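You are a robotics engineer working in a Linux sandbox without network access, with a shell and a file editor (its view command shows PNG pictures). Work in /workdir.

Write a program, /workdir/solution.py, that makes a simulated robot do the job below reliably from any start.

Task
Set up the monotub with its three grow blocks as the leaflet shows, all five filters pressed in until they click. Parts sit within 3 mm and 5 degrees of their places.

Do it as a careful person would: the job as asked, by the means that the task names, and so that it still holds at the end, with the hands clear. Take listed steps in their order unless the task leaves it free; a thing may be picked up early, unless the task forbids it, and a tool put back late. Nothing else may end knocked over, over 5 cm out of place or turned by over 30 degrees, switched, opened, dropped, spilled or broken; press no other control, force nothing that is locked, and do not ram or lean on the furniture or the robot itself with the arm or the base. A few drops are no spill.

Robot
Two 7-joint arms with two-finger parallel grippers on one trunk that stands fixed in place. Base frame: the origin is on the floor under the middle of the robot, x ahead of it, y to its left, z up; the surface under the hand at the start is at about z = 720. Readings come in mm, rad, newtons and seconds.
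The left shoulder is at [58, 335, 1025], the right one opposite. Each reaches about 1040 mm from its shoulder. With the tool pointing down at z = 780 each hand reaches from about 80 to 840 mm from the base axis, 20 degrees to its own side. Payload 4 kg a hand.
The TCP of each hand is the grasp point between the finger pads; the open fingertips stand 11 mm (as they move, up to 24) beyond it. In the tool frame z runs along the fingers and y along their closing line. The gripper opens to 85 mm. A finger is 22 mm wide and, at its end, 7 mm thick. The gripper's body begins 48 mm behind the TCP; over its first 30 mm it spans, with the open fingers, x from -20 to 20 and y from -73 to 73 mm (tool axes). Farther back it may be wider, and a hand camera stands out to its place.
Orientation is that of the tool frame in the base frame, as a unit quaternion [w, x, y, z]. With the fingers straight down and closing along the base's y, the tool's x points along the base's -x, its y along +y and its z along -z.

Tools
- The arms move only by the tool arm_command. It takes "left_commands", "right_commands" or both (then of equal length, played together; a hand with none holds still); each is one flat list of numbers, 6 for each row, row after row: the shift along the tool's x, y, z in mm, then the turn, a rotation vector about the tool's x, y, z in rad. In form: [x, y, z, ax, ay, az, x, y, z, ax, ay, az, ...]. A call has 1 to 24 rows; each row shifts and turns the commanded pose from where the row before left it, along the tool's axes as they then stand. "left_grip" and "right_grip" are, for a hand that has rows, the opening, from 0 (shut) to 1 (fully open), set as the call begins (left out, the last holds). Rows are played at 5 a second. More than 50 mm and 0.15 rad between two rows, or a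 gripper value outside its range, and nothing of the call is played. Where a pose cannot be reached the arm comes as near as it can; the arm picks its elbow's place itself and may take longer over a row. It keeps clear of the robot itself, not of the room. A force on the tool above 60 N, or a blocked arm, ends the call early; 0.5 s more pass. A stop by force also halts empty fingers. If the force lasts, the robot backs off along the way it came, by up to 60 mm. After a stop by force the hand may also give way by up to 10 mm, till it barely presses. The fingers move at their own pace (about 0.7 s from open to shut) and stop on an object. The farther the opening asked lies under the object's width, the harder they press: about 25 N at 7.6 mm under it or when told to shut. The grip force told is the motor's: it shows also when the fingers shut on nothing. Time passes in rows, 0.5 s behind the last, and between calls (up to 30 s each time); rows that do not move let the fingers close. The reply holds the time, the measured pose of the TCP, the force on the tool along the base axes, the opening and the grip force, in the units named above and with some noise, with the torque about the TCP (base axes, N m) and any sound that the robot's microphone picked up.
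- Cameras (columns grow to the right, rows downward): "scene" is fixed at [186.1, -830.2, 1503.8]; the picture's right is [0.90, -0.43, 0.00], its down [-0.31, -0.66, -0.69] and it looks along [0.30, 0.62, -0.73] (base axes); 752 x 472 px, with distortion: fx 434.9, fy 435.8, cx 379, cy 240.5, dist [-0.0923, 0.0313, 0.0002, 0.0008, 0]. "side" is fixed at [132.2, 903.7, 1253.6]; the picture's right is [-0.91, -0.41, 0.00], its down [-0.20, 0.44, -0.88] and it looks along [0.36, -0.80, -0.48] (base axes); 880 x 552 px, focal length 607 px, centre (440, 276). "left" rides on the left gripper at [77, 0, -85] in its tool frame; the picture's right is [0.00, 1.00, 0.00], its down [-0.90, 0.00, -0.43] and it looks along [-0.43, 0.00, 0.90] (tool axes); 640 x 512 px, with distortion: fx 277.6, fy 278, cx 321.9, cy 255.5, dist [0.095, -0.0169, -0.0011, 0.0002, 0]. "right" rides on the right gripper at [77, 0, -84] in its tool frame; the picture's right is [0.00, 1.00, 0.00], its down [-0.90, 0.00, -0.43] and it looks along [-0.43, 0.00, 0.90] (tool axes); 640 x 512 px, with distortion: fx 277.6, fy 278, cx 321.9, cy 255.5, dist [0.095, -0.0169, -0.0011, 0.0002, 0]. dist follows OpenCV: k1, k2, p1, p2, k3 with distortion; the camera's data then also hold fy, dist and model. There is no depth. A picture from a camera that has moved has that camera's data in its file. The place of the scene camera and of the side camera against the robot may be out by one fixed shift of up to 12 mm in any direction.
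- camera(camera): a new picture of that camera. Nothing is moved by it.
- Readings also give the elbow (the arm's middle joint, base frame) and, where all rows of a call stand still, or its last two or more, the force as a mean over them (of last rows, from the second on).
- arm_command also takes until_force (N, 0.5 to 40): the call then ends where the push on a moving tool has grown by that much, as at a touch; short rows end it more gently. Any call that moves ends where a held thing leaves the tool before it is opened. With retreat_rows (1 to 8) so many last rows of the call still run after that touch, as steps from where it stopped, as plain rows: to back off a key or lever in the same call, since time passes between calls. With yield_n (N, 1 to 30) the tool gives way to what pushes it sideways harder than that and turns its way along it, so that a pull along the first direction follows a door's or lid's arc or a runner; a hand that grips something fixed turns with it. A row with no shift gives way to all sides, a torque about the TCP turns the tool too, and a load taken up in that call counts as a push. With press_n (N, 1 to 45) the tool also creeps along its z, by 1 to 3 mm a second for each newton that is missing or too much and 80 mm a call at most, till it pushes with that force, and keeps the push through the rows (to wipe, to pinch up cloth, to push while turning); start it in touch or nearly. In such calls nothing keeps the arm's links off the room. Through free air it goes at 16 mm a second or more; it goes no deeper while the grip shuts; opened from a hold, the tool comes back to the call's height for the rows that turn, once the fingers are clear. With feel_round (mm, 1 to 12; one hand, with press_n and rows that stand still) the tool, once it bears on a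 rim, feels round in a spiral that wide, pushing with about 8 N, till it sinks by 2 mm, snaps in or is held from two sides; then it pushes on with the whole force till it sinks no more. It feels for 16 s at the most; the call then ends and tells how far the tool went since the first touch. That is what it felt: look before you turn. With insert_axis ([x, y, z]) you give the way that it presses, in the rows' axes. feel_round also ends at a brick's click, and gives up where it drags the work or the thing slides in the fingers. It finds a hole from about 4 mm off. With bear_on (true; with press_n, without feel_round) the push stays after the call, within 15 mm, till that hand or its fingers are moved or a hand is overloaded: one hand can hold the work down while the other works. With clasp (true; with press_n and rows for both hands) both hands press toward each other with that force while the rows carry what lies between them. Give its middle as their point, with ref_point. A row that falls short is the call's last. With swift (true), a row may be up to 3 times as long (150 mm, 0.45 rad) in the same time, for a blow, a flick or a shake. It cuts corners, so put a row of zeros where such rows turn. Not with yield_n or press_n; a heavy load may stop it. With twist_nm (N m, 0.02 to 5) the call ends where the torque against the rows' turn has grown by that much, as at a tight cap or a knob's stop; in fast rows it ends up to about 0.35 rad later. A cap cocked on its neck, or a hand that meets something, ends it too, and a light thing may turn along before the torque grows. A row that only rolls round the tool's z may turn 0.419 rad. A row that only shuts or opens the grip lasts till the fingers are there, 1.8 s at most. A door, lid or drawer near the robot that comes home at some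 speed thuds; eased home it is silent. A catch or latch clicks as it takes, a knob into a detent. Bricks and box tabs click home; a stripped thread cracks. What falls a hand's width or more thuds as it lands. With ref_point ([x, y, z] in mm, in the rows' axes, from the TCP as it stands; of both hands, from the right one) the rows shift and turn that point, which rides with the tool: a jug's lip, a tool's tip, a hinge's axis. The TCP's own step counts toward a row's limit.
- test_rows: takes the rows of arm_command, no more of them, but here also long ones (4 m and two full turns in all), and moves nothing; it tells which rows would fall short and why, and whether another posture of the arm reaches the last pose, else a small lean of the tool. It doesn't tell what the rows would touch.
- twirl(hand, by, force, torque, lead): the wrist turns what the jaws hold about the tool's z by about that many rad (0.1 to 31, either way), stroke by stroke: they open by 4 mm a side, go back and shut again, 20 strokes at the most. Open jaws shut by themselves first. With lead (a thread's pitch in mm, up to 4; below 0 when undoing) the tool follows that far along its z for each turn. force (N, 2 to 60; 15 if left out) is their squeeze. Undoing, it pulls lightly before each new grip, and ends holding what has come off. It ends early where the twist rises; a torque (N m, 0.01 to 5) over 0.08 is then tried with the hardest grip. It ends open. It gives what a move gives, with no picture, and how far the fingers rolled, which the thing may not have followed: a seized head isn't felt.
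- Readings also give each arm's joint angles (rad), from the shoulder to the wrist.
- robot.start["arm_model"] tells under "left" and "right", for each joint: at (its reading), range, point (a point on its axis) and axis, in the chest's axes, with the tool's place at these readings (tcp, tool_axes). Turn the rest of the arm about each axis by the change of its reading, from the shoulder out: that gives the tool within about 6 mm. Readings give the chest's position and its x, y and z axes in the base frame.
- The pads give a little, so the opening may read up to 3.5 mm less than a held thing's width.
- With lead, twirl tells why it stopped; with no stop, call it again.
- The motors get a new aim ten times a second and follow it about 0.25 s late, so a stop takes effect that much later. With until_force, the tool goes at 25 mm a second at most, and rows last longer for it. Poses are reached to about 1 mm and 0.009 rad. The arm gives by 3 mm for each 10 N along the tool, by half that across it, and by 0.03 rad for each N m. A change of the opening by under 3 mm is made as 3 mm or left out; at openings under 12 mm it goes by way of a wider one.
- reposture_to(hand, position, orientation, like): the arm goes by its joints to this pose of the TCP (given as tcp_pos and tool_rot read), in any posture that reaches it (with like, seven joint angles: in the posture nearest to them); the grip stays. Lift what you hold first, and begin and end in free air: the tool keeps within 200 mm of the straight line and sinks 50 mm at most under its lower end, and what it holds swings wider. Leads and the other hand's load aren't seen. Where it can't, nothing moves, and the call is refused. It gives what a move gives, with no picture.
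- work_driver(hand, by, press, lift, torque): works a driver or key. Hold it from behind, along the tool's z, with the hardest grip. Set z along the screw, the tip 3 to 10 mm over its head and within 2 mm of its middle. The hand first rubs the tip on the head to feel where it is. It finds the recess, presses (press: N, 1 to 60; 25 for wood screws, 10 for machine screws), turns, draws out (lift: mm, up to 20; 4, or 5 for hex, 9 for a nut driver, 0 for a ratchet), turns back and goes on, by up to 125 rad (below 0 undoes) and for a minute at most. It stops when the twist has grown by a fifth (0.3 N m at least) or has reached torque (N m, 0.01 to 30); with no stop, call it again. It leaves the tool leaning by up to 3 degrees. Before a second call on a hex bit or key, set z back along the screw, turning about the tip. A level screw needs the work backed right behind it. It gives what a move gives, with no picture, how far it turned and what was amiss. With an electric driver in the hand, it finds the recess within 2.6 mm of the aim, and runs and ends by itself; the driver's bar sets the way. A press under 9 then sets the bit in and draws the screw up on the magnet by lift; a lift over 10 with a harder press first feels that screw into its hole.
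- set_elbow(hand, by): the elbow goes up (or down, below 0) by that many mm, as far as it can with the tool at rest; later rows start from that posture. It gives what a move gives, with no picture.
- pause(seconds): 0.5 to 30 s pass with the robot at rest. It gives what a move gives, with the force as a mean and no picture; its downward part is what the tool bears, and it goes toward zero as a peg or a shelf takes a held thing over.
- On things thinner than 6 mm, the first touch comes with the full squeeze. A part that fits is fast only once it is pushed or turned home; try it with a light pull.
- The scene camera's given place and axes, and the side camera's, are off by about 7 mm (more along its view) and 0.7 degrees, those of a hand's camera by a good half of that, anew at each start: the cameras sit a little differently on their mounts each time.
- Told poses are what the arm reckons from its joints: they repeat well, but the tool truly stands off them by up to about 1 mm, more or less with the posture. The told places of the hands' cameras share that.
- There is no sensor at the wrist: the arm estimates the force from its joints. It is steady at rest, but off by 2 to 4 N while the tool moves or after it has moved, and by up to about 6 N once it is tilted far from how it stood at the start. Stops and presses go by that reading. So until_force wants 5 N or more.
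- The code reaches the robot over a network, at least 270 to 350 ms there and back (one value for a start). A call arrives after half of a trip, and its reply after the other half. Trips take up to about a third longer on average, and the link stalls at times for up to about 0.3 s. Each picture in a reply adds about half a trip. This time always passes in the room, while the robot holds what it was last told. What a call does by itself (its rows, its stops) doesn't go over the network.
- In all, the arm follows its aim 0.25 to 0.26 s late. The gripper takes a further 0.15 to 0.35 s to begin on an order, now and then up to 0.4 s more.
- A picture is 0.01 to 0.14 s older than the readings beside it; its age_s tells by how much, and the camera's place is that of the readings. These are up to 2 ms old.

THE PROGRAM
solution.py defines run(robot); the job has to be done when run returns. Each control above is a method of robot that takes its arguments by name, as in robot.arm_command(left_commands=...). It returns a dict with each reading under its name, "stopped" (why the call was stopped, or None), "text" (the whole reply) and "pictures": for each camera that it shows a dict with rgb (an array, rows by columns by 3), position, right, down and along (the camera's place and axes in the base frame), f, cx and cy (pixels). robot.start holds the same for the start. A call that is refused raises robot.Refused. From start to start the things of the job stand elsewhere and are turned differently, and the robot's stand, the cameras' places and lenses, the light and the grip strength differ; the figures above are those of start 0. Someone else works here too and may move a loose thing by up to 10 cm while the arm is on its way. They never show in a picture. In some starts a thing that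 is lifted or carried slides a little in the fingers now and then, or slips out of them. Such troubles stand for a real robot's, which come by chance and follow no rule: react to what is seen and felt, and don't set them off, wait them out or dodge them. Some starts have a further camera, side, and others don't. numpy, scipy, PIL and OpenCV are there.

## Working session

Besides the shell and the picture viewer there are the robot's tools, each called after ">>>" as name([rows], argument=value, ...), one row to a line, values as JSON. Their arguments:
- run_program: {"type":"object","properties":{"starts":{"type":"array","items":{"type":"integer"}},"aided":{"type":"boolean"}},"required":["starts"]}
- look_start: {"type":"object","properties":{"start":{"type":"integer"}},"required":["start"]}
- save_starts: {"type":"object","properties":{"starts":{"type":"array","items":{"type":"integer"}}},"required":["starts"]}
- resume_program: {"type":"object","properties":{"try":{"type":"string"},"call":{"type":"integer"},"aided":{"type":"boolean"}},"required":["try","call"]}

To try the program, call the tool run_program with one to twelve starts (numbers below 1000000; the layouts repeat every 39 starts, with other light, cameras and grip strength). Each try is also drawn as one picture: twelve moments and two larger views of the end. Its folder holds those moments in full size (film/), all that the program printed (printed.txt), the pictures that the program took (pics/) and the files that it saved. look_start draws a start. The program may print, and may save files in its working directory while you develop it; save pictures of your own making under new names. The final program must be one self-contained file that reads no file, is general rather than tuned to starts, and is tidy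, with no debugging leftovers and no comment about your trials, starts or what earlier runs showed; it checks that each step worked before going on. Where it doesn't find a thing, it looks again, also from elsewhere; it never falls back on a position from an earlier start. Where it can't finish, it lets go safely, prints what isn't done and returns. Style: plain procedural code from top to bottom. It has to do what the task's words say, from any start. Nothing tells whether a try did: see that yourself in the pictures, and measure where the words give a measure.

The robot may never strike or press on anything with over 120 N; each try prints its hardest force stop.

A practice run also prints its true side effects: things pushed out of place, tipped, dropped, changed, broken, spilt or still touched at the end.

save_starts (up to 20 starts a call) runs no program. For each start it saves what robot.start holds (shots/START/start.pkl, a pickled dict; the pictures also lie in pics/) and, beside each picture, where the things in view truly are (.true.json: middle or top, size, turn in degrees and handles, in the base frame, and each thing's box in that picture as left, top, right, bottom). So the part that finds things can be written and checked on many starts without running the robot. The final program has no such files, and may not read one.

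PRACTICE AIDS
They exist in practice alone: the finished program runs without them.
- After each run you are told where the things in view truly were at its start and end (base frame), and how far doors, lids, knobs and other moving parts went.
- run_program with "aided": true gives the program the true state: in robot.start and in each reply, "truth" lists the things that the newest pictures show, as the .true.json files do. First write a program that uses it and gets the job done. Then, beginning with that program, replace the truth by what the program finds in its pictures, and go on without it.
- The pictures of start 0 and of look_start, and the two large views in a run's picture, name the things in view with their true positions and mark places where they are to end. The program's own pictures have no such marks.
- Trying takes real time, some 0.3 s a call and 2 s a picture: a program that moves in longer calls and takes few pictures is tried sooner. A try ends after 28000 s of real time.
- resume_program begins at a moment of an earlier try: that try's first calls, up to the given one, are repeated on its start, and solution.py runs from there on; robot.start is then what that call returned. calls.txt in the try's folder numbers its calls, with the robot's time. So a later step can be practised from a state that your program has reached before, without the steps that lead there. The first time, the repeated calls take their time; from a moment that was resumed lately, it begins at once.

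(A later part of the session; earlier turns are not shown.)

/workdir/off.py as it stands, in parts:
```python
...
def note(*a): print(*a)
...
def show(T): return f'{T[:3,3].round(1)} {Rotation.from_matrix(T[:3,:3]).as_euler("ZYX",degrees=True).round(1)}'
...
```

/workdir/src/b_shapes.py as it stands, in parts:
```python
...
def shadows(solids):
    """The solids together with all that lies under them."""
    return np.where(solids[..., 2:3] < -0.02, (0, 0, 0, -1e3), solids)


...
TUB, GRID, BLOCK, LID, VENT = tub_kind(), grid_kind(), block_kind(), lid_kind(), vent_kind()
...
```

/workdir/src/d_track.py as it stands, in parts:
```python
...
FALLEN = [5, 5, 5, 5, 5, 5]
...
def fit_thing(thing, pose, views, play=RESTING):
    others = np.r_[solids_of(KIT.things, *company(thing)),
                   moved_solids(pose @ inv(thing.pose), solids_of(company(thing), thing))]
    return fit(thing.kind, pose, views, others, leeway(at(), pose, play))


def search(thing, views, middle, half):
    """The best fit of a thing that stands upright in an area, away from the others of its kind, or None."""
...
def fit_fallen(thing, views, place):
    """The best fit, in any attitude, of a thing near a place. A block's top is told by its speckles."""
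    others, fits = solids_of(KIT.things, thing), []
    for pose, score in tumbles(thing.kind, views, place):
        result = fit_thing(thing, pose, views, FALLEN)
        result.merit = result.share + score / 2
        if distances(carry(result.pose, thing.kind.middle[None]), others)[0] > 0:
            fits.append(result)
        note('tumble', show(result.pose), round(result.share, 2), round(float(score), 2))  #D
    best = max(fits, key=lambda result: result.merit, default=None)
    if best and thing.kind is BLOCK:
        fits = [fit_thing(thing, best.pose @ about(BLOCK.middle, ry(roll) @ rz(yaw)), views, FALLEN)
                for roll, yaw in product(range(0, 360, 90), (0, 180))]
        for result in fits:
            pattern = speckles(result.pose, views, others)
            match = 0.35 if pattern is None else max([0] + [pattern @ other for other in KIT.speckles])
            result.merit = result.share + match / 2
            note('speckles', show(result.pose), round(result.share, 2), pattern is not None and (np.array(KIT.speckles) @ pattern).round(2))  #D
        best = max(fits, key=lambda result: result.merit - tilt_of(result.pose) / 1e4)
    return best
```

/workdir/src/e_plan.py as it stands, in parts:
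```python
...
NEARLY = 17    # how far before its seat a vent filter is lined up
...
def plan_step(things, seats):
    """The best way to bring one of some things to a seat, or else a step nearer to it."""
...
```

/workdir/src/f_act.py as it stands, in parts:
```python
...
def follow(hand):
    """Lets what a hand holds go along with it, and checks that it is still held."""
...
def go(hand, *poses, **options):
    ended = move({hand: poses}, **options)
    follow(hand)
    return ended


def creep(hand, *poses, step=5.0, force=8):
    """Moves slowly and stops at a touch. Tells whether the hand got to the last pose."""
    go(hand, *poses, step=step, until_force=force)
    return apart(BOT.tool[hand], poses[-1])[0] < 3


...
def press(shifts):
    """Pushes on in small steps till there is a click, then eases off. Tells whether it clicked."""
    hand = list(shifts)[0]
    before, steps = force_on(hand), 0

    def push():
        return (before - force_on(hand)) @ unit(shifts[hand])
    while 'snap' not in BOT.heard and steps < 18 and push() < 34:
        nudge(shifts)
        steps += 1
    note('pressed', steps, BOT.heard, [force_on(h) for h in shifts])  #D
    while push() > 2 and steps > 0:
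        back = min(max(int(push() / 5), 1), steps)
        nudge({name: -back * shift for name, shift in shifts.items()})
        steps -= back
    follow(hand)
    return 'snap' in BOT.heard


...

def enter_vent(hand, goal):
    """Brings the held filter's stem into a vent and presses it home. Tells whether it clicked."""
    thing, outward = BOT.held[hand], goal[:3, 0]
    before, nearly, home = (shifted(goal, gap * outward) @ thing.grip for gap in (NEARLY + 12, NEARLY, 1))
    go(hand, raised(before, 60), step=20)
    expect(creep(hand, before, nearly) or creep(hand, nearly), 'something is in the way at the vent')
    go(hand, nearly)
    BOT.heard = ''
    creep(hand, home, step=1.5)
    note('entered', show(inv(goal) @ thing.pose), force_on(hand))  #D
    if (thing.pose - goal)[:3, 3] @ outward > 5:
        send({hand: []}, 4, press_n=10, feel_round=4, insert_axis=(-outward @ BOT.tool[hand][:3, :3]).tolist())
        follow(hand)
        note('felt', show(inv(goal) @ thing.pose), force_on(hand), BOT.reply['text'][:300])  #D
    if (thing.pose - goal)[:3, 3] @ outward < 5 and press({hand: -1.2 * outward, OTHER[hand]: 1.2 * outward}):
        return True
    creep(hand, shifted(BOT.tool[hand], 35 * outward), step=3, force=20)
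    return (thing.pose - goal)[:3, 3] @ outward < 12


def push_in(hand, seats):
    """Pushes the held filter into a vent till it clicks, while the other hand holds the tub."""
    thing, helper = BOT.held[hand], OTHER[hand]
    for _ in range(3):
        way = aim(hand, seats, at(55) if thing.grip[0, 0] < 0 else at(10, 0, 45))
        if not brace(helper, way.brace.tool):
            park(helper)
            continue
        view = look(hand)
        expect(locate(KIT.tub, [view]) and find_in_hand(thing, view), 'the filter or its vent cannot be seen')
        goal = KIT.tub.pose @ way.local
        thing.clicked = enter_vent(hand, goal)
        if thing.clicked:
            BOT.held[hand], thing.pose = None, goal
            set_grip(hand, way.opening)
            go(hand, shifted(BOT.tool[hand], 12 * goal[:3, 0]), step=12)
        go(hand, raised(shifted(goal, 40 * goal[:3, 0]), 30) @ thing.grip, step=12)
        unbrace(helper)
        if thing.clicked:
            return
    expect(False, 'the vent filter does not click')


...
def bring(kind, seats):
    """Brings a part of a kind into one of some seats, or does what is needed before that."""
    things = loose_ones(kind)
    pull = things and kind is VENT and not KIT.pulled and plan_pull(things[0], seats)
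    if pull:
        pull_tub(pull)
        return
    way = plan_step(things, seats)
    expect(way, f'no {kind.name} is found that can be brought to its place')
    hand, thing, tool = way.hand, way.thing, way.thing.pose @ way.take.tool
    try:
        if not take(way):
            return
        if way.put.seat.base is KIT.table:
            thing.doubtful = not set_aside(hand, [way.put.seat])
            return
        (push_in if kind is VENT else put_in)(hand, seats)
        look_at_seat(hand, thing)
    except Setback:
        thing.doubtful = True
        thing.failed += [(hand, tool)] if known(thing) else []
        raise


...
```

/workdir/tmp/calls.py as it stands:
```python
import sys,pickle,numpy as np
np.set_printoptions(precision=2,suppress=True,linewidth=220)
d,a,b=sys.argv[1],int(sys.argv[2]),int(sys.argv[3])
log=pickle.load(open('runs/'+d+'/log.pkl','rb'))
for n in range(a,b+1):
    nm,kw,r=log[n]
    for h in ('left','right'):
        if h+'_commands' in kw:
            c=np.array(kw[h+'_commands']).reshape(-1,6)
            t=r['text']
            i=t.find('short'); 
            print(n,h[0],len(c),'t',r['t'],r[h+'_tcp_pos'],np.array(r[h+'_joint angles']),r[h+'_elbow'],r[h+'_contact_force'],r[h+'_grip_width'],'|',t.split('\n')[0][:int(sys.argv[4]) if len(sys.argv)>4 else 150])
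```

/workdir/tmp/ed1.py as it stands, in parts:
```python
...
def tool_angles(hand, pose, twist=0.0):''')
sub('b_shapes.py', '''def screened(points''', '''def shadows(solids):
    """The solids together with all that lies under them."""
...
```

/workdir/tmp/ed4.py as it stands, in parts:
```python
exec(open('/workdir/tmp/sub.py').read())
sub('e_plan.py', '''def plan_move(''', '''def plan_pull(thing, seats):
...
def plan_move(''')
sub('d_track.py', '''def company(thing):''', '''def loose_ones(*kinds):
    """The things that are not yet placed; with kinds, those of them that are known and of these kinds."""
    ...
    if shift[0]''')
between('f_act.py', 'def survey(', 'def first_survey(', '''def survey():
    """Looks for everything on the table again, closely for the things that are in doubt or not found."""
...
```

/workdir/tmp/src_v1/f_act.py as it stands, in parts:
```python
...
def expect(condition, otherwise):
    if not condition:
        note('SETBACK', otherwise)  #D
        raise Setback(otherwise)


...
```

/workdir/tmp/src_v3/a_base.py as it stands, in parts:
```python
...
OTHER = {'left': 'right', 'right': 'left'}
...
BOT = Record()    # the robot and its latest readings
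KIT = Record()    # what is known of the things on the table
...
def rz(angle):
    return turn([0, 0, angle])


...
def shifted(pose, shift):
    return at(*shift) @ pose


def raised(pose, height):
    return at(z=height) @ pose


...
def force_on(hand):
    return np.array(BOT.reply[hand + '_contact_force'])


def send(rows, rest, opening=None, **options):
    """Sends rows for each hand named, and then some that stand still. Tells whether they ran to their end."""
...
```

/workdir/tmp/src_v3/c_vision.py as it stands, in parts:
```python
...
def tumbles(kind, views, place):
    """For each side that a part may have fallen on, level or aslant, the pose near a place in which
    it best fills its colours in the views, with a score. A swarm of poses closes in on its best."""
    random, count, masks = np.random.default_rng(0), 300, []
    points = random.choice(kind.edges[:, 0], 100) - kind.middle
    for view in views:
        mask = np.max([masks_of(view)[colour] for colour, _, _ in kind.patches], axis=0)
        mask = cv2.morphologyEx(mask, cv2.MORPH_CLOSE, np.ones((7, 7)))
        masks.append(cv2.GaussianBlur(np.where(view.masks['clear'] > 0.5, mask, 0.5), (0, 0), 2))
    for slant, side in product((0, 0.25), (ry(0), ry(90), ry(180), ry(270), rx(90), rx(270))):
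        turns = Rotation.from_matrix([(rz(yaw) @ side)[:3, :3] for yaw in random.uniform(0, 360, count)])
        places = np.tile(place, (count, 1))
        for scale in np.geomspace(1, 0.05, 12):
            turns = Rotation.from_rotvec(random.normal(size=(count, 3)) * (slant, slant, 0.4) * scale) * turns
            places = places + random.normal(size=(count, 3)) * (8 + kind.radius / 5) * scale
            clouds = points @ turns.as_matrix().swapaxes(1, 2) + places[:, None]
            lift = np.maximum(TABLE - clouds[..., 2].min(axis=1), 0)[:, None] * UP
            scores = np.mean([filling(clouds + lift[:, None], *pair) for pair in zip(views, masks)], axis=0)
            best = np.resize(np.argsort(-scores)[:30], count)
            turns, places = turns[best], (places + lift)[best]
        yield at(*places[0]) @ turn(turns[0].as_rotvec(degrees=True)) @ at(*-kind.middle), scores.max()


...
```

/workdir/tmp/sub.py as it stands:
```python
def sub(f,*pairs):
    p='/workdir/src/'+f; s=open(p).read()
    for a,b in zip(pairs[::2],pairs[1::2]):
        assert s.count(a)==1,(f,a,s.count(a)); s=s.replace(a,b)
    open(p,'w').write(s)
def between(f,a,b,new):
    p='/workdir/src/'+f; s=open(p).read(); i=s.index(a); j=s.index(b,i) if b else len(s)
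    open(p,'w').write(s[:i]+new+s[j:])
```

```bash
cd /workdir; for s in 19 32 35 37 38; do grep -B3 -A0 -E "felt" runs/023_start$s/log.txt | cut -c1-240; done; python3 tmp/calls.py 023_start35 195 205 200;  python3 tmp/calls.py 023_start32 284 299 200; grep -h -E "entered|pressed" runs/023_start13/log.txt | cut -c1-160
```

```text
318 t693 stopped stopped in row 12 (left hand): the force on the tool changed by as much as was asked; the  {'left': ('(639.7 165.4 825.8 | 179.6 0.3 -61.3)', array([-2.4,  0.4,  1.1]))}
318 t693 entered (6.1 -0.1 -0.7 | -0.1 -0.4 0.2) [-2.4  0.4  1.1]
319 t697 stopped stopped in row 4 (left hand): it sank and bears again, or is held from two sides; the comm {'left': ('(646.6 157.4 826.8 | 179.5 1.5 -61.3)', array([-3.2,  1.3, -0.6]))}
319 t697 felt (-3.5 -2.4 0.0 | -0.1 -1.6 0.2) [-3.2  1.3 -0.6] t: 696.9
287 t610 stopped stopped in row 11 (left hand): the force on the tool changed by as much as was asked; the  {'left': ('(508.6 179.9 825.9 | 179.5 0.6 -90.2)', array([1.5, 2.1, 0.1]))}
287 t610 entered (7.8 -0.7 -0.5 | -0.0 -0.4 0.1) [1.5 2.1 0.1]
288 t613 stopped stopped in row 4 (left hand): it sank and bears again, or is held from two sides; the comm {'left': ('(507.5 171.6 826.3 | 179.4 0.8 -90.2)', array([1.2, 4.4, 0.7]))}
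288 t613 felt (-0.4 0.5 -0.2 | 0.1 -0.6 0.1) [1.2 4.4 0.7] t: 613.2
194 t432 in hand vent filter (-0.1 0.0 0.1 | 0.1 0.0 0.0) 0.79 79
198 t442 stopped stopped in row 10 (left hand): the force on the tool changed by as much as was asked; the  {'left': ('(700.9 60.3 826.5 | 180.0 0.3 -3.3)', array([0.7, 1.4, 1.5]))}
198 t442 entered (7.2 -0.3 -0.6 | -0.2 0.0 0.1) [0.7 1.4 1.5]
199 t460 felt (-4.2 4.0 -0.1 | 4.1 -0.9 0.0) [ 7.7  2.7 -1.8] t: 460.4
144 t344 in hand vent filter (0.0 -0.0 0.2 | -0.1 -0.0 0.1) 0.8 73
148 t356 stopped stopped in row 11 (right hand): the force on the tool changed by as much as was asked; the {'right': ('(673.1 -201.7 826.9 | 179.8 9.8 -16.7)', array([-2.8, -0.8, -2.4]))}
148 t356 entered (5.2 -0.5 -0.9 | -0.0 0.0 0.2) [-2.8 -0.8 -2.4]
149 t374 felt (-4.5 0.2 -0.5 | 2.9 -1.1 -0.3) [ 7.5 -3.4 -8.1] t: 374.3
365 t814 in hand vent filter (0.0 0.0 0.1 | 0.1 -0.0 0.0) 0.85 53
369 t825 stopped stopped in row 11 (right hand): the force on the tool changed by as much as was asked; the {'right': ('(504.0 -277.5 827.1 | 178.6 0.1 89.4)', array([ 1.2,  1.6, -1.6]))}
369 t825 entered (6.2 -0.2 -0.1 | 0.2 -0.1 -0.0) [ 1.2  1.6 -1.6]
370 t843 felt (-2.5 3.2 3.3 | 2.7 -1.0 0.1) [ -2.7  -6.6 -10.8] t: 843.0
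195 l 4 t 434.1 [713.6, 62.6, 886.4] [ 0.35  1.24 -0.38  0.26  0.36  1.67 -0.38] [435.0, 199.9, 1165.0] [0.4, 2.1, 1.6] 36.8 | t: 434.1
196 l 17 t 438.3 [710.2, 60.0, 828.1] [ 0.32  1.23 -0.37  0.47  0.35  1.48 -0.43] [438.0, 210.0, 1166.0] [1.2, 2.3, 0.8] 36.8 | t: 438.3
197 l 2 t 439.4 [710.1, 59.8, 826.5] [ 0.32  1.24 -0.37  0.45  0.35  1.49 -0.43] [439.0, 210.2, 1162.0] [0.3, 2.8, 1.7] 36.8 | t: 439.4
198 l 12 t 442.2 [700.9, 60.3, 826.5] [ 0.31  1.19 -0.38  0.57  0.35  1.42 -0.45] [434.1, 217.3, 1182.0] [0.7, 1.4, 1.5] 36.8 | t: 442.2
199 l 4 t 460.4 [689.1, 62.8, 827.2] [ 0.35  1.16 -0.32  0.64  0.37  1.4  -0.5 ] [423.1, 204.1, 1196.1] [7.7, 2.7, -1.8] 36.8 | t: 460.4
200 l 2 t 461.6 [689.0, 62.9, 827.2] [ 0.35  1.15 -0.32  0.65  0.37  1.39 -0.5 ] [422.1, 204.9, 1197.8] [10.8, 1.3, -1.9] 36.8 | t: 461.6
200 r 2 t 461.6 [371.6, 32.3, 860.0] [ 0.56  0.57 -0.31  1.8   0.07  0.68  0.65] [253.1, -214.0, 1381.0] [-9.6, 0.3, 1.2] 2.8 | t: 461.6
201 l 2 t 462.8 [688.9, 63.0, 827.3] [ 0.35  1.15 -0.32  0.66  0.37  1.38 -0.5 ] [422.2, 205.1, 1199.2] [12.3, 1.6, -2.2] 36.8 | t: 462.8
201 r 2 t 462.8 [371.6, 32.4, 860.0] [ 0.56  0.57 -0.31  1.8   0.07  0.68  0.65] [253.0, -213.9, 1379.8] [-11.8, -0.1, 2.2] 3.1 | t: 462.8
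202 l 2 t 464.0 [688.4, 63.6, 827.2] [ 0.35  1.14 -0.32  0.67  0.37  1.37 -0.51] [422.1, 206.1, 1201.1] [13.5, 0.7, -2.2] 36.8 | t: 464.0
202 r 2 t 464.0 [371.6, 32.4, 860.0] [ 0.56  0.57 -0.31  1.79  0.07  0.68  0.65] [253.9, -214.0, 1379.9] [-13.7, -1.1, 1.9] 3.1 | t: 464.0
203 l 2 t 465.2 [688.4, 64.1, 827.1] [ 0.34  1.14 -0.32  0.67  0.37  1.37 -0.5 ] [421.0, 207.0, 1202.1] [12.9, 0.2, -2.9] 36.8 | t: 465.2
203 r 2 t 465.2 [371.6, 32.5, 860.0] [ 0.56  0.57 -0.31  1.79  0.07  0.69  0.65] [253.9, -214.0, 1379.9] [-15.3, -0.3, 0.9] 3.1 | t: 465.2
204 l 2 t 466.3 [687.6, 65.3, 826.7] [ 0.34  1.14 -0.32  0.68  0.37  1.37 -0.51] [420.9, 208.0, 1202.8] [16.9, 0.6, -2.5] 36.8 | t: 466.3
204 r 2 t 466.3 [371.7, 32.5, 860.0] [ 0.56  0.57 -0.31  1.79  0.07  0.69  0.66] [254.8, -214.9, 1380.0] [-17.2, -0.4, 3.9] 3.1 | t: 466.3
205 l 2 t 467.5 [687.6, 65.4, 826.7] [ 0.34  1.14 -0.32  0.68  0.37  1.37 -0.5 ] [421.1, 206.9, 1202.0] [13.8, 1.4, -2.0] 36.8 | t: 467.5
205 r 2 t 467.5 [371.6, 32.5, 860.0] [ 0.56  0.57 -0.31  1.79  0.07  0.69  0.66] [254.1, -214.0, 1380.1] [-15.1, -0.2, 2.5] 3.1 | t: 467.5
284 l 3 t 601.2 [507.6, 200.4, 886.8] [-0.06  0.61 -0.52  1.66  0.35  0.98  0.99] [297.1, 350.1, 1372.0] [-0.2, 1.7, 1.1] 36.7 | t: 601.2
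285 l 17 t 605.5 [508.8, 191.3, 825.1] [-0.    0.71 -0.47  1.71  0.41  0.83  0.92] [331.2, 337.0, 1347.1] [0.6, 1.8, 0.5] 36.7 | t: 605.5
286 l 2 t 606.8 [507.4, 188.7, 827.3] [ 0.01  0.7  -0.47  1.71  0.41  0.84  0.92] [329.9, 334.2, 1348.0] [0.1, 1.6, -0.4] 36.7 | t: 606.8
287 l 12 t 609.9 [508.6, 179.9, 825.9] [ 0.03  0.71 -0.46  1.7   0.41  0.84  0.9 ] [332.0, 328.0, 1345.9] [1.5, 2.1, 0.1] 36.7 | t: 609.9
288 l 4 t 613.2 [507.5, 171.6, 826.3] [ 0.05  0.71 -0.46  1.69  0.41  0.85  0.88] [334.0, 321.1, 1343.9] [1.2, 4.4, 0.7] 36.7 | t: 613.2
289 l 2 t 614.4 [507.6, 171.5, 826.3] [ 0.06  0.72 -0.46  1.68  0.41  0.86  0.88] [334.0, 321.1, 1343.9] [0.6, 6.5, 0.8] 36.7 | t: 614.4
289 r 2 t 614.4 [550.1, -144.8, 857.9] [ 0.41  0.69  0.08  1.5  -0.05  0.96 -0.32] [308.0, -229.1, 1349.0] [-1.8, -2.3, 2.0] 2.9 | t: 614.4
290 l 2 t 615.7 [507.6, 171.4, 826.3] [ 0.06  0.72 -0.46  1.68  0.41  0.86  0.88] [334.0, 321.1, 1343.9] [1.0, 7.7, 1.1] 36.7 | t: 615.7
290 r 2 t 615.7 [550.2, -144.7, 857.9] [ 0.41  0.69  0.08  1.5  -0.05  0.96 -0.33] [308.0, -228.1, 1349.0] [-0.5, -3.7, 0.0] 2.9 | t: 615.7
291 l 2 t 617.1 [507.5, 171.3, 826.3] [ 0.06  0.72 -0.46  1.68  0.41  0.86  0.88] [334.0, 320.2, 1344.0] [1.2, 9.0, 1.0] 36.7 | t: 617.1
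291 r 2 t 617.1 [550.2, -144.7, 857.9] [ 0.41  0.69  0.08  1.5  -0.05  0.96 -0.33] [308.0, -228.1, 1349.0] [-2.1, -5.3, 2.4] 2.9 | t: 617.1
292 l 2 t 618.5 [507.5, 171.2, 826.3] [ 0.06  0.72 -0.46  1.68  0.41  0.86  0.88] [334.0, 320.2, 1344.0] [0.4, 10.8, 1.6] 36.7 | t: 618.5
292 r 2 t 618.5 [550.2, -144.7, 857.9] [ 0.41  0.69  0.08  1.5  -0.05  0.96 -0.33] [307.9, -227.0, 1349.1] [-1.7, -6.7, 0.1] 2.9 | t: 618.5
293 l 2 t 619.8 [507.5, 171.2, 826.3] [ 0.06  0.72 -0.46  1.68  0.41  0.86  0.87] [333.9, 319.0, 1343.9] [0.7, 12.1, 1.7] 36.7 | t: 619.8
293 r 2 t 619.8 [550.3, -144.7, 857.9] [ 0.41  0.69  0.08  1.49 -0.05  0.96 -0.33] [307.9, -227.0, 1349.1] [-1.8, -8.1, 1.9] 2.9 | t: 619.8
294 l 2 t 621.2 [507.6, 171.1, 826.5] [ 0.07  0.72 -0.45  1.68  0.41  0.87  0.87] [333.9, 317.9, 1343.8] [0.0, 15.4, 2.4] 36.7 | t: 621.2
294 r 2 t 621.2 [550.4, -144.6, 857.9] [ 0.41  0.69  0.08  1.49 -0.04  0.96 -0.33] [308.1, -226.1, 1348.1] [-2.5, -10.9, 3.0] 3.3 | t: 621.2
295 l 2 t 622.4 [507.6, 170.9, 826.5] [ 0.07  0.72 -0.45  1.68  0.41  0.87  0.87] [333.9, 317.9, 1343.8] [0.5, 16.6, 2.5] 36.7 | t: 622.4
295 r 2 t 622.4 [550.5, -144.6, 857.9] [ 0.41  0.69  0.08  1.49 -0.04  0.96 -0.33] [308.9, -225.8, 1347.9] [-2.9, -12.2, 2.1] 3.3 | t: 622.4
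296 l 2 t 623.7 [507.5, 170.7, 826.5] [ 0.07  0.72 -0.45  1.68  0.41  0.87  0.87] [334.0, 317.0, 1344.1] [0.8, 17.8, 2.6] 36.7 | t: 623.7
296 r 2 t 623.7 [550.8, -144.7, 857.8] [ 0.42  0.69  0.08  1.49 -0.04  0.97 -0.33] [308.9, -225.8, 1347.9] [-2.3, -13.8, 2.8] 3.3 | t: 623.7
297 l 2 t 625.1 [507.5, 170.4, 826.4] [ 0.07  0.72 -0.45  1.67  0.41  0.87  0.87] [335.1, 316.7, 1343.0] [-0.6, 18.5, 3.0] 36.7 | t: 625.1
297 r 2 t 625.1 [551.1, -144.7, 857.8] [ 0.42  0.69  0.08  1.49 -0.04  0.97 -0.33] [308.9, -225.8, 1347.9] [-3.2, -15.1, 2.6] 3.3 | t: 625.1
298 l 2 t 626.4 [507.6, 170.2, 826.5] [ 0.07  0.72 -0.45  1.67  0.41  0.87  0.86] [335.0, 315.9, 1343.0] [-0.4, 19.7, 3.5] 36.7 | t: 626.4
298 r 2 t 626.4 [551.3, -144.7, 857.9] [ 0.42  0.7   0.08  1.49 -0.04  0.97 -0.34] [309.2, -225.0, 1347.1] [-3.0, -16.6, 1.0] 3.3 | t: 626.4
299 l 2 t 627.6 [507.7, 169.5, 826.3] [ 0.07  0.72 -0.45  1.67  0.41  0.87  0.86] [334.1, 316.1, 1342.9] [-1.0, 21.8, 3.4] 36.7 | t: 627.6
299 r 2 t 627.6 [551.5, -144.7, 857.9] [ 0.42  0.7   0.08  1.49 -0.04  0.97 -0.34] [309.2, -225.0, 1347.1] [-2.5, -18.2, 3.9] 3.3 | t: 627.6
146 t326 entered (1.3 -0.3 -0.1 | 0.0 -0.0 0.1) [ 0.   2.2 -0.5]
159 t342 pressed 13 snap [array([15.1, 10.2, -3.9]), array([-17.7, -14.1,   6. ])]
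196 t415 entered (1.7 -0.2 0.0 | -0.2 -0.3 -0.2) [ 0.   0.2 -2.3]
207 t429 pressed 11 snap [array([17.4,  8.3, -2. ]), array([-16.7, -15.5,   8.5])]
244 t509 entered (0.9 0.0 0.2 | 0.1 -0.0 -0.1) [-2.5 -2.2 -1.3]
254 t522 pressed 10 snap [array([-13.4, -12.1,   2.2]), array([12.4,  9.9, -1.9])]
288 t596 entered (2.7 0.0 -0.7 | -0.2 -0.5 -0.0) [-1.3 -1.  -1.9]
297 t608 pressed 9 snap [array([-12.9, -11. ,   2.9]), array([11.7,  7.3, -1.7])]
440 t883 pressed 12 snap [array([-3.4, -2.7, 18.3])]
```

```bash
cd /workdir; cp -r src tmp/src_v4; cat > tmp/ed.py <<'EOF'
exec(open('/workdir/tmp/sub.py').read())
sub('b_shapes.py', "solids[..., 2:3] < -0.02", "solids[..., 2:3] < -0.1")
sub('c_vision.py', "np.random.default_rng(0), 300", "np.random.default_rng(KIT.tours), 300")
sub('d_track.py', """    for pose, score in tumbles(thing.kind, views, place):
        result = fit_thing(thing, pose, views, FALLEN)
""", """    for (pose, score), yaw in product(tumbles(thing.kind, views, place), (0, 180) if thing.kind is LID else (0,)):
        result = fit_thing(thing, pose @ rz(yaw), views, FALLEN)
""", """    best = max(fits, key=lambda result: result.merit, default=None)
""", """    best = max(fits, key=lambda result: result.merit, default=None)
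    best = max(filter(None, (best, search(thing, views, place[:2], (60, 60)))), key=lambda some: some.share, default=None)
""")
sub('f_act.py', """    way = plan_step(things, seats)
    expect(way,""", """    way = plan_step(things, seats)
    for thing in things:
        thing.doubtful = not way
    expect(way,""", "steps < 18 and", "steps < 22 and")
between('f_act.py', "def enter_vent(", "def push_in(", '''def enter_vent(hand, goal):
    """Brings the held filter's stem into a vent and presses it home. Tells whether it clicked."""
    thing, outward = BOT.held[hand], goal[:3, 0]
    before, nearly, home = (shifted(goal, gap * outward) @ thing.grip for gap in (NEARLY + 12, NEARLY, 1))

    def gap():
        return (thing.pose - goal)[:3, 3] @ outward
    go(hand, raised(before, 60), step=20)
    expect(creep(hand, before, nearly) or creep(hand, nearly), 'something is in the way at the vent')
    go(hand, nearly)
    BOT.heard = ''
    if not creep(hand, home, step=1.5):
        note('again', show(inv(goal) @ thing.pose), force_on(hand))  #D
        creep(hand, home, step=1, force=10)
    note('entered', show(inv(goal) @ thing.pose), force_on(hand))  #D
    if gap() > 8.5:
        send({hand: []}, 4, press_n=10, feel_round=4, insert_axis=(-outward @ BOT.tool[hand][:3, :3]).tolist())
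        follow(hand)
        note('felt', show(inv(goal) @ thing.pose), force_on(hand), BOT.reply['text'][:300])  #D
    if gap() < 8.5 and press({hand: -1.2 * outward, OTHER[hand]: 1.2 * outward}):
        return True
    creep(hand, shifted(BOT.tool[hand], 35 * outward), step=3, force=20)
    return gap() < 12


''')
EOF
cat tmp/sub.py; python3 tmp/ed.py && ./build.sh && diff tmp/src_v4/f_act.py src/f_act.py
```

```text
def sub(f,*pairs):
    p='/workdir/src/'+f; s=open(p).read()
    for a,b in zip(pairs[::2],pairs[1::2]):
        assert s.count(a)==1,(f,a,s.count(a)); s=s.replace(a,b)
    open(p,'w').write(s)
def between(f,a,b,new):
    p='/workdir/src/'+f; s=open(p).read(); i=s.index(a); j=s.index(b,i) if b else len(s)
    open(p,'w').write(s[:i]+new+s[j:])
1971 solution.py
343c343
<     while 'snap' not in BOT.heard and steps < 18 and push() < 34:
---
>     while 'snap' not in BOT.heard and steps < 22 and push() < 34:
404a405,407
> 
>     def gap():
>         return (thing.pose - goal)[:3, 3] @ outward
409c412,414
<     creep(hand, home, step=1.5)
---
>     if not creep(hand, home, step=1.5):
>         note('again', show(inv(goal) @ thing.pose), force_on(hand))  #D
>         creep(hand, home, step=1, force=10)
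411c416
<     if (thing.pose - goal)[:3, 3] @ outward > 5:
---
>     if gap() > 8.5:
415c420
<     if (thing.pose - goal)[:3, 3] @ outward < 5 and press({hand: -1.2 * outward, OTHER[hand]: 1.2 * outward}):
---
>     if gap() < 8.5 and press({hand: -1.2 * outward, OTHER[hand]: 1.2 * outward}):
418c423
<     return (thing.pose - goal)[:3, 3] @ outward < 12
---
>     return gap() < 12
506a512,513
>     for thing in things:
>         thing.doubtful = not way
```

>>> run_program(starts=[19,35,0,4,7,11,14,16,17,22], aided=true)

```text
start 19: the program ran to its end; ended at 964 s after 495 calls; force stops 0; side effects: none; picture: runs/024_start19/film.png
truly, at the start (base frame, mm): monotub middle [681.0, -11.0, 785.0], turned -62.0 degrees; drain grid middle [877.0, 370.0, 740.0], turned 26.0 degrees; grow block middle [614.0, 589.0, 750.0], turned -92.0 degrees; grow block middle [611.0, 365.0, 750.0], turned 2.0 degrees; grow block middle [491.0, 299.0, 750.0], turned 1.0 degrees; monotub lid middle [783.0, -350.0, 740.0], turned -90.0 degrees; humidity gauge middle [589.0, -384.0, 733.0], turned -6.0 degrees; mist nozzle middle [520.0, -378.0, 742.0], turned -11.0 degrees; air fan middle [605.0, -480.0, 732.0], turned 16.0 degrees; vent filter middle [562.0, 212.0, 738.0], turned -15.0 degrees; vent filter middle [622.0, 266.0, 738.0], turned -26.0 degrees; vent filter middle [565.0, -269.0, 738.0], turned -24.0 degrees; vent filter middle [638.0, -242.0, 738.0], turned -20.0 degrees; fan filter middle [490.0, -231.0, 729.0], turned -2.0 degrees
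truly, at the end (base frame, mm): monotub middle [684.0, -11.0, 785.0], turned -62.0 degrees; drain grid middle [683.0, -9.0, 744.0], turned 118.0 degrees; grow block middle [684.0, -11.0, 762.0], turned -63.0 degrees; grow block middle [646.0, 62.0, 762.0], turned -63.0 degrees; grow block middle [721.0, -81.0, 762.0], turned 118.0 degrees; monotub lid middle [684.0, -12.0, 860.0], turned -62.0 degrees; humidity gauge middle [681.0, 86.0, 859.0], turned 95.0 degrees; mist nozzle middle [599.0, 42.0, 867.0], turned -103.0 degrees; air fan middle [724.0, -87.0, 866.0], turned 118.0 degrees; vent filter middle [651.0, 149.0, 812.0], turned -153.0 degrees; vent filter middle [571.0, 108.0, 812.0], turned -154.0 degrees; vent filter middle [797.0, -130.0, 812.0], turned 28.0 degrees; vent filter middle [717.0, -172.0, 812.0], turned 28.0 degrees; fan filter middle [724.0, -87.0, 881.0], turned -19.0 degrees
The monotub is set up.
cpu 77.2 calls 495

start 35: the program ran to its end; ended at 938 s after 463 calls; force stops 0; side effects: none; picture: runs/024_start35/film.png
truly, at the start (base frame, mm): monotub middle [520.0, 27.0, 785.0], turned -4.0 degrees; drain grid middle [815.0, 316.0, 740.0], turned 92.0 degrees; grow block middle [428.0, 524.0, 750.0], turned 84.0 degrees; grow block middle [484.0, 422.0, 750.0], turned -91.0 degrees; grow block middle [485.0, 336.0, 750.0], turned -99.0 degrees; monotub lid middle [657.0, -416.0, 740.0], turned -179.0 degrees; humidity gauge middle [433.0, -402.0, 733.0], turned 100.0 degrees; mist nozzle middle [533.0, -611.0, 742.0], turned 125.0 degrees; air fan middle [413.0, -321.0, 732.0], turned -23.0 degrees; vent filter middle [447.0, 198.0, 738.0], turned -11.0 degrees; vent filter middle [551.0, 201.0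, 738.0], turned -46.0 degrees; vent filter middle [542.0, -175.0, 738.0], turned -26.0 degrees; vent filter middle [481.0, -215.0, 738.0], turned -41.0 degrees; fan filter middle [412.0, -182.0, 729.0], turned -171.0 degrees
truly, at the end (base frame, mm): monotub middle [518.0, 27.0, 785.0], turned -4.0 degrees; drain grid middle [520.0, 27.0, 744.0], turned -4.0 degrees; grow block middle [519.0, 27.0, 762.0], turned -4.0 degrees; grow block middle [437.0, 33.0, 762.0], turned 176.0 degrees; grow block middle [601.0, 21.0, 762.0], turned 176.0 degrees; monotub lid middle [518.0, 27.0, 860.0], turned -4.0 degrees; humidity gauge middle [433.0, 75.0, 859.0], turned -65.0 degrees; mist nozzle middle [427.0, -17.0, 867.0], turned 165.0 degrees; air fan middle [603.0, 20.0, 866.0], turned -94.0 degrees; vent filter middle [364.0, 83.0, 812.0], turned 92.0 degrees; vent filter middle [679.0, 61.0, 812.0], turned -94.0 degrees; vent filter middle [673.0, -28.0, 812.0], turned -94.0 degrees; vent filter middle [358.0, -7.0, 812.0], turned -91.0 degrees; fan filter middle [603.0, 20.0, 881.0], turned 139.0 degrees
The monotub is set up.
cpu 95.6 calls 463

start 0: the program ran to its end; ended at 1044 s after 511 calls; force stops 0; side effects: none; picture: runs/024_start0/film.png
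truly, at the start (base frame, mm): monotub middle [450.0, 0.0, 785.0], turned -90.0 degrees; drain grid middle [756.0, 162.0, 740.0], turned 58.0 degrees; grow block middle [412.0, 497.0, 750.0], turned 166.0 degrees; grow block middle [574.0, 477.0, 750.0], turned -55.0 degrees; grow block middle [448.0, 364.0, 750.0], turned -91.0 degrees; monotub lid middle [629.0, -335.0, 740.0], turned -94.0 degrees; humidity gauge middle [316.0, -377.0, 733.0], turned -142.0 degrees; mist nozzle middle [386.0, -586.0, 742.0], turned -163.0 degrees; air fan middle [421.0, -381.0, 732.0], turned 77.0 degrees; vent filter middle [410.0, 236.0, 738.0], turned -24.0 degrees; vent filter middle [398.0, 183.0, 738.0], turned -22.0 degrees; vent filter middle [408.0, -294.0, 738.0], turned -58.0 degrees; vent filter middle [425.0, -234.0, 738.0], turned -60.0 degrees; fan filter middle [405.0, -496.0, 729.0], turned 117.0 degrees
truly, at the end (base frame, mm): monotub middle [451.0, 3.0, 785.0], turned -90.0 degrees; drain grid middle [451.0, 1.0, 744.0], turned 90.0 degrees; grow block middle [451.0, 2.0, 762.0], turned 90.0 degrees; grow block middle [451.0, -80.0, 762.0], turned -90.0 degrees; grow block middle [451.0, 85.0, 762.0], turned -90.0 degrees; monotub lid middle [452.0, 3.0, 860.0], turned -90.0 degrees; humidity gauge middle [493.0, 92.0, 859.0], turned -168.0 degrees; mist nozzle middle [401.0, 91.0, 867.0], turned -151.0 degrees; air fan middle [452.0, -82.0, 866.0], turned 90.0 degrees; vent filter middle [496.0, 161.0, 812.0], turned 170.0 degrees; vent filter middle [406.0, 161.0, 812.0], turned 178.0 degrees; vent filter middle [406.0, -155.0, 812.0], turned 1.0 degrees; vent filter middle [496.0, -155.0, 812.0], turned 2.0 degrees; fan filter middle [452.0, -82.0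, 881.0], turned 169.0 degrees
Looking again, as the grow block slipped out of the fingers.
Looking again, as the grow block slipped out of the fingers.
The monotub is set up.
cpu 126.6 calls 511

start 4: the program ran to its end; ended at 910 s after 472 calls; force stops 0; side effects: none; picture: runs/024_start4/film.png
truly, at the start (base frame, mm): monotub middle [459.0, -216.0, 785.0], turned 82.0 degrees; drain grid middle [687.0, 139.0, 740.0], turned 120.0 degrees; grow block middle [446.0, 306.0, 750.0], turned -97.0 degrees; grow block middle [505.0, 413.0, 750.0], turned 79.0 degrees; grow block middle [414.0, 185.0, 750.0], turned 143.0 degrees; monotub lid middle [634.0, -566.0, 740.0], turned -88.0 degrees; humidity gauge middle [706.0, -299.0, 733.0], turned 160.0 degrees; mist nozzle middle [459.0, -505.0, 742.0], turned -110.0 degrees; air fan middle [471.0, -766.0, 732.0], turned -166.0 degrees; vent filter middle [389.0, 58.0, 738.0], turned -42.0 degrees; vent filter middle [393.0, -11.0, 738.0], turned -39.0 degrees; vent filter middle [422.0, -410.0, 738.0], turned -23.0 degrees; vent filter middle [486.0, -442.0, 738.0], turned -19.0 degrees; fan filter middle [328.0, -429.0, 729.0], turned -7.0 degrees
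truly, at the end (base frame, mm): monotub middle [461.0, -217.0, 785.0], turned 82.0 degrees; drain grid middle [462.0, -216.0, 744.0], turned 82.0 degrees; grow block middle [473.0, -133.0, 762.0], turned -99.0 degrees; grow block middle [462.0, -216.0, 762.0], turned 82.0 degrees; grow block middle [450.0, -299.0, 762.0], turned 82.0 degrees; monotub lid middle [459.0, -215.0, 860.0], turned -98.0 degrees; humidity gauge middle [513.0, -135.0, 859.0], turned -119.0 degrees; mist nozzle middle [422.0, -121.0, 867.0], turned -64.0 degrees; air fan middle [446.0, -299.0, 866.0], turned -8.0 degrees; vent filter middle [528.0, -67.0, 812.0], turned 168.0 degrees; vent filter middle [438.0, -54.0, 812.0], turned 164.0 degrees; vent filter middle [483.0, -380.0, 812.0], turned -5.0 degrees; vent filter middle [393.0, -367.0, 812.0], turned 171.0 degrees; fan filter middle [446.0, -299.0, 881.0], turned 136.0 degrees
The monotub is set up.
cpu 76.6 calls 472

start 7: the program ran to its end; ended at 885 s after 433 calls; force stops 0; side effects: none; picture: runs/024_start7/film.png
truly, at the start (base frame, mm): monotub middle [488.0, -102.0, 785.0], turned 116.0 degrees; drain grid middle [639.0, 295.0, 740.0], turned 133.0 degrees; grow block middle [372.0, 427.0, 750.0], turned -91.0 degrees; grow block middle [359.0, 316.0, 750.0], turned -96.0 degrees; grow block middle [366.0, 222.0, 750.0], turned -90.0 degrees; monotub lid middle [578.0, -446.0, 740.0], turned -89.0 degrees; humidity gauge middle [442.0, -717.0, 733.0], turned -45.0 degrees; mist nozzle middle [314.0, -307.0, 742.0], turned -86.0 degrees; air fan middle [405.0, -493.0, 732.0], turned 75.0 degrees; vent filter middle [326.0, 132.0, 738.0], turned -43.0 degrees; vent filter middle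 [419.0, 123.0, 738.0], turned -21.0 degrees; vent filter middle [354.0, -375.0, 738.0], turned -31.0 degrees; vent filter middle [411.0, -318.0, 738.0], turned -58.0 degrees; fan filter middle [302.0, -448.0, 729.0], turned -60.0 degrees; leaflet middle [835.0, -383.0, 853.0], turned -92.0 degrees
truly, at the end (base frame, mm): monotub middle [489.0, -102.0, 785.0], turned 116.0 degrees; drain grid middle [490.0, -103.0, 744.0], turned 116.0 degrees; grow block middle [489.0, -102.0, 762.0], turned -64.0 degrees; grow block middle [453.0, -28.0, 762.0], turned -64.0 degrees; grow block middle [524.0, -177.0, 762.0], turned -64.0 degrees; monotub lid middle [489.0, -101.0, 860.0], turned -64.0 degrees; humidity gauge middle [489.0, -3.0, 859.0], turned 175.0 degrees; mist nozzle middle [405.0, -42.0, 867.0], turned 26.0 degrees; air fan middle [526.0, -177.0, 866.0], turned 116.0 degrees; vent filter middle [380.0, 21.0, 812.0], turned 28.0 degrees; vent filter middle [461.0, 60.0, 812.0], turned 148.0 degrees; vent filter middle [517.0, -264.0, 812.0], turned 27.0 degrees; fan filter middle [526.0, -177.0, 881.0], turned -123.0 degrees
The monotub is set up.
cpu 88.8 calls 433

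start 11: the program ran to its end; ended at 1033 s after 493 calls; force stops 0; side effects: none; picture: runs/024_start11/film.png
truly, at the start (base frame, mm): monotub middle [577.0, -108.0, 785.0], turned 103.0 degrees; drain grid middle [662.0, 368.0, 740.0], turned 120.0 degrees; grow block middle [359.0, 491.0, 750.0], turned -158.0 degrees; grow block middle [417.0, 313.0, 750.0], turned 90.0 degrees; grow block middle [397.0, 219.0, 750.0], turned -92.0 degrees; monotub lid middle [635.0, -489.0, 740.0], turned -92.0 degrees; humidity gauge middle [338.0, -447.0, 733.0], turned 79.0 degrees; mist nozzle middle [350.0, -281.0, 742.0], turned 17.0 degrees; air fan middle [399.0, -649.0, 732.0], turned -48.0 degrees; vent filter middle [420.0, 108.0, 738.0], turned -42.0 degrees; vent filter middle [585.0, 143.0, 738.0], turned -53.0 degrees; vent filter middle [354.0, -337.0, 738.0], turned -37.0 degrees; vent filter middle [438.0, -332.0, 738.0], turned -27.0 degrees; fan filter middle [461.0, -439.0, 729.0], turned 162.0 degrees; leaflet middle [879.0, -429.0, 853.0], turned -86.0 degrees
truly, at the end (base frame, mm): monotub middle [578.0, -110.0, 785.0], turned 104.0 degrees; drain grid middle [578.0, -113.0, 744.0], turned 103.0 degrees; grow block middle [578.0, -112.0, 762.0], turned 104.0 degrees; grow block middle [598.0, -192.0, 762.0], turned -77.0 degrees; grow block middle [559.0, -30.0, 762.0], turned -77.0 degrees; monotub lid middle [579.0, -110.0, 860.0], turned -77.0 degrees; humidity gauge middle [599.0, -14.0, 859.0], turned 152.0 degrees; mist nozzle middle [510.0, -36.0, 867.0], turned 91.0 degrees; air fan middle [599.0, -193.0, 866.0], turned 13.0 degrees; vent filter middle [497.0, 32.0, 812.0], turned 15.0 degrees; vent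 filter middle [585.0, 54.0, 812.0], turned 15.0 degrees; vent filter middle [571.0, -275.0, 812.0], turned -167.0 degrees; vent filter middle [659.0, -253.0, 812.0], turned 14.0 degrees; fan filter middle [599.0, -193.0, 881.0], turned -126.0 degrees
Looking again, as the grow block cannot be put in its place as it is held.
The monotub is set up.
cpu 108.0 calls 493

start 14: the program ran to its end; ended at 939 s after 458 calls; force stops 0; side effects: none; picture: runs/024_start14/film.png
truly, at the start (base frame, mm): monotub middle [530.0, 33.0, 785.0], turned 34.0 degrees; drain grid middle [776.0, 402.0, 740.0], turned 163.0 degrees; grow block middle [460.0, 599.0, 750.0], turned 69.0 degrees; grow block middle [500.0, 438.0, 750.0], turned -76.0 degrees; grow block middle [469.0, 329.0, 750.0], turned -96.0 degrees; monotub lid middle [707.0, -352.0, 740.0], turned -91.0 degrees; humidity gauge middle [460.0, -191.0, 733.0], turned -163.0 degrees; mist nozzle middle [509.0, -624.0, 742.0], turned 44.0 degrees; air fan middle [464.0, -502.0, 732.0], turned 162.0 degrees; vent filter middle [450.0, 248.0, 738.0], turned -15.0 degrees; vent filter middle [575.0, 250.0, 738.0], turned -20.0 degrees; vent filter middle [520.0, -300.0, 738.0], turned -34.0 degrees; vent filter middle [533.0, -197.0, 738.0], turned -50.0 degrees; fan filter middle [433.0, -325.0, 729.0], turned -121.0 degrees
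truly, at the end (base frame, mm): monotub middle [530.0, 39.0, 785.0], turned 35.0 degrees; drain grid middle [530.0, 39.0, 744.0], turned 35.0 degrees; grow block middle [531.0, 38.0, 762.0], turned 35.0 degrees; grow block middle [462.0, -8.0, 762.0], turned -146.0 degrees; grow block middle [598.0, 86.0, 762.0], turned -145.0 degrees; monotub lid middle [531.0, 39.0, 860.0], turned 35.0 degrees; humidity gauge middle [434.0, 23.0, 859.0], turned -83.0 degrees; mist nozzle middle [488.0, -53.0, 867.0], turned 94.0 degrees; air fan middle [600.0, 88.0, 866.0], turned -145.0 degrees; vent filter middle [634.0, 167.0, 812.0], turned 124.0 degrees; vent filter middle [685.0, 93.0, 812.0], turned 124.0 degrees; vent filter middle [375.0, -14.0, 812.0], turned -4.0 degrees; vent filter middle [426.0, -88.0, 812.0], turned 124.0 degrees; fan filter middle [600.0, 88.0, 881.0], turned -147.0 degrees
The monotub is set up.
cpu 85.0 calls 458

start 16: the program ran to its end; ended at 900 s after 448 calls; force stops 0; side effects: none; picture: runs/024_start16/film.png
truly, at the start (base frame, mm): monotub middle [500.0, 0.0, 785.0], turned -90.0 degrees; drain grid middle [789.0, 132.0, 740.0], turned 142.0 degrees; grow block middle [694.0, 452.0, 750.0], turned 90.0 degrees; grow block middle [485.0, 483.0, 750.0], turned -84.0 degrees; grow block middle [450.0, 340.0, 750.0], turned 71.0 degrees; monotub lid middle [703.0, -387.0, 740.0], turned -90.0 degrees; humidity gauge middle [487.0, -337.0, 733.0], turned 11.0 degrees; mist nozzle middle [544.0, -446.0, 742.0], turned 159.0 degrees; air fan middle [462.0, -538.0, 732.0], turned -142.0 degrees; vent filter middle [422.0, 198.0, 738.0], turned -56.0 degrees; vent filter middle [533.0, 245.0, 738.0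], turned -59.0 degrees; vent filter middle [410.0, -270.0, 738.0], turned -33.0 degrees; vent filter middle [491.0, -238.0, 738.0], turned -27.0 degrees; fan filter middle [414.0, -433.0, 729.0], turned -78.0 degrees
truly, at the end (base frame, mm): monotub middle [500.0, 4.0, 785.0], turned -90.0 degrees; drain grid middle [501.0, 3.0, 744.0], turned 90.0 degrees; grow block middle [501.0, 4.0, 762.0], turned 90.0 degrees; grow block middle [501.0, -79.0, 762.0], turned -90.0 degrees; grow block middle [500.0, 87.0, 762.0], turned 90.0 degrees; monotub lid middle [498.0, 5.0, 860.0], turned -90.0 degrees; humidity gauge middle [540.0, 94.0, 859.0], turned -108.0 degrees; mist nozzle middle [447.0, 93.0, 867.0], turned 70.0 degrees; air fan middle [498.0, -79.0, 866.0], turned 0.0 degrees; vent filter middle [454.0, 161.0, 812.0], turned 180.0 degrees; vent filter middle [544.0, 162.0, 812.0], turned 2.0 degrees; vent filter middle [456.0, -154.0, 812.0], turned 1.0 degrees; vent filter middle [546.0, -154.0, 812.0], turned 1.0 degrees; fan filter middle [498.0, -79.0, 881.0], turned -49.0 degrees
The monotub is set up.
cpu 79.6 calls 448

start 17: the program ran to its end; ended at 919 s after 455 calls; force stops 0; side effects: none; picture: runs/024_start17/film.png
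truly, at the start (base frame, mm): monotub middle [518.0, -112.0, 785.0], turned 85.0 degrees; drain grid middle [813.0, 251.0, 740.0], turned 128.0 degrees; grow block middle [511.0, 423.0, 750.0], turned 94.0 degrees; grow block middle [514.0, 285.0, 750.0], turned -58.0 degrees; grow block middle [786.0, -93.0, 750.0], turned -29.0 degrees; monotub lid middle [765.0, -420.0, 740.0], turned 89.0 degrees; humidity gauge middle [498.0, -412.0, 733.0], turned 89.0 degrees; mist nozzle middle [503.0, -528.0, 742.0], turned -6.0 degrees; air fan middle [595.0, -457.0, 732.0], turned 24.0 degrees; vent filter middle [457.0, 151.0, 738.0], turned -40.0 degrees; vent filter middle [579.0, 143.0, 738.0], turned -23.0 degrees; vent filter middle [481.0, -334.0, 738.0], turned -56.0 degrees; vent filter middle [589.0, -365.0, 738.0], turned 9.0 degrees; fan filter middle [619.0, -687.0, 729.0], turned 114.0 degrees
truly, at the end (base frame, mm): monotub middle [519.0, -111.0, 785.0], turned 85.0 degrees; drain grid middle [520.0, -114.0, 744.0], turned 85.0 degrees; grow block middle [520.0, -114.0, 762.0], turned 84.0 degrees; grow block middle [527.0, -31.0, 762.0], turned -95.0 degrees; grow block middle [512.0, -196.0, 762.0], turned -94.0 degrees; monotub lid middle [519.0, -112.0, 860.0], turned 84.0 degrees; humidity gauge middle [470.0, -196.0, 859.0], turned 9.0 degrees; mist nozzle middle [560.0, -205.0, 867.0], turned -102.0 degrees; air fan middle [528.0, -27.0, 866.0], turned 84.0 degrees; vent filter middle [489.0, 50.0, 812.0], turned 174.0 degrees; vent filter middle [579.0, 42.0, 812.0], turned 174.0 degrees; vent filter middle [460.0, -264.0, 812.0], turned -3.0 degrees; vent filter middle [549.0, -273.0, 812.0], turned -5.0 degrees; fan filter middle [528.0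, -27.0, 881.0], turned -175.0 degrees
The monotub is set up.
cpu 80.0 calls 455

start 22: the program ran to its end; ended at 899 s after 442 calls; force stops 0; side effects: none; picture: runs/024_start22/film.png
truly, at the start (base frame, mm): monotub middle [479.0, -86.0, 785.0], turned 0.0 degrees; drain grid middle [721.0, 248.0, 740.0], turned 80.0 degrees; grow block middle [362.0, 425.0, 750.0], turned -16.0 degrees; grow block middle [403.0, 273.0, 750.0], turned -100.0 degrees; grow block middle [400.0, 165.0, 750.0], turned -87.0 degrees; monotub lid middle [628.0, -458.0, 740.0], turned -91.0 degrees; humidity gauge middle [428.0, -505.0, 733.0], turned -146.0 degrees; mist nozzle middle [364.0, -695.0, 742.0], turned -5.0 degrees; air fan middle [396.0, -604.0, 732.0], turned -70.0 degrees; vent filter middle [349.0, 50.0, 738.0], turned -24.0 degrees; vent filter middle [512.0, 73.0, 738.0], turned -49.0 degrees; vent filter middle [353.0, -275.0, 738.0], turned -50.0 degrees; vent filter middle [443.0, -428.0, 738.0], turned -38.0 degrees; fan filter middle [436.0, -333.0, 729.0], turned 72.0 degrees
truly, at the end (base frame, mm): monotub middle [479.0, -87.0, 785.0], turned -1.0 degrees; drain grid middle [478.0, -87.0, 744.0], turned -1.0 degrees; grow block middle [478.0, -89.0, 762.0], turned 179.0 degrees; grow block middle [560.0, -89.0, 762.0], turned 178.0 degrees; grow block middle [396.0, -85.0, 762.0], turned 179.0 degrees; monotub lid middle [479.0, -87.0, 860.0], turned -1.0 degrees; humidity gauge middle [392.0, -44.0, 859.0], turned -103.0 degrees; mist nozzle middle [390.0, -135.0, 867.0], turned -5.0 degrees; air fan middle [564.0, -89.0, 866.0], turned -91.0 degrees; vent filter middle [322.0, -39.0, 812.0], turned 91.0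 degrees; vent filter middle [638.0, -46.0, 812.0], turned 87.0 degrees; vent filter middle [320.0, -128.0, 812.0], turned -90.0 degrees; vent filter middle [636.0, -136.0, 812.0], turned -92.0 degrees; fan filter middle [564.0, -89.0, 881.0], turned 24.0 degrees
The monotub is set up.
cpu 82.3 calls 442
```

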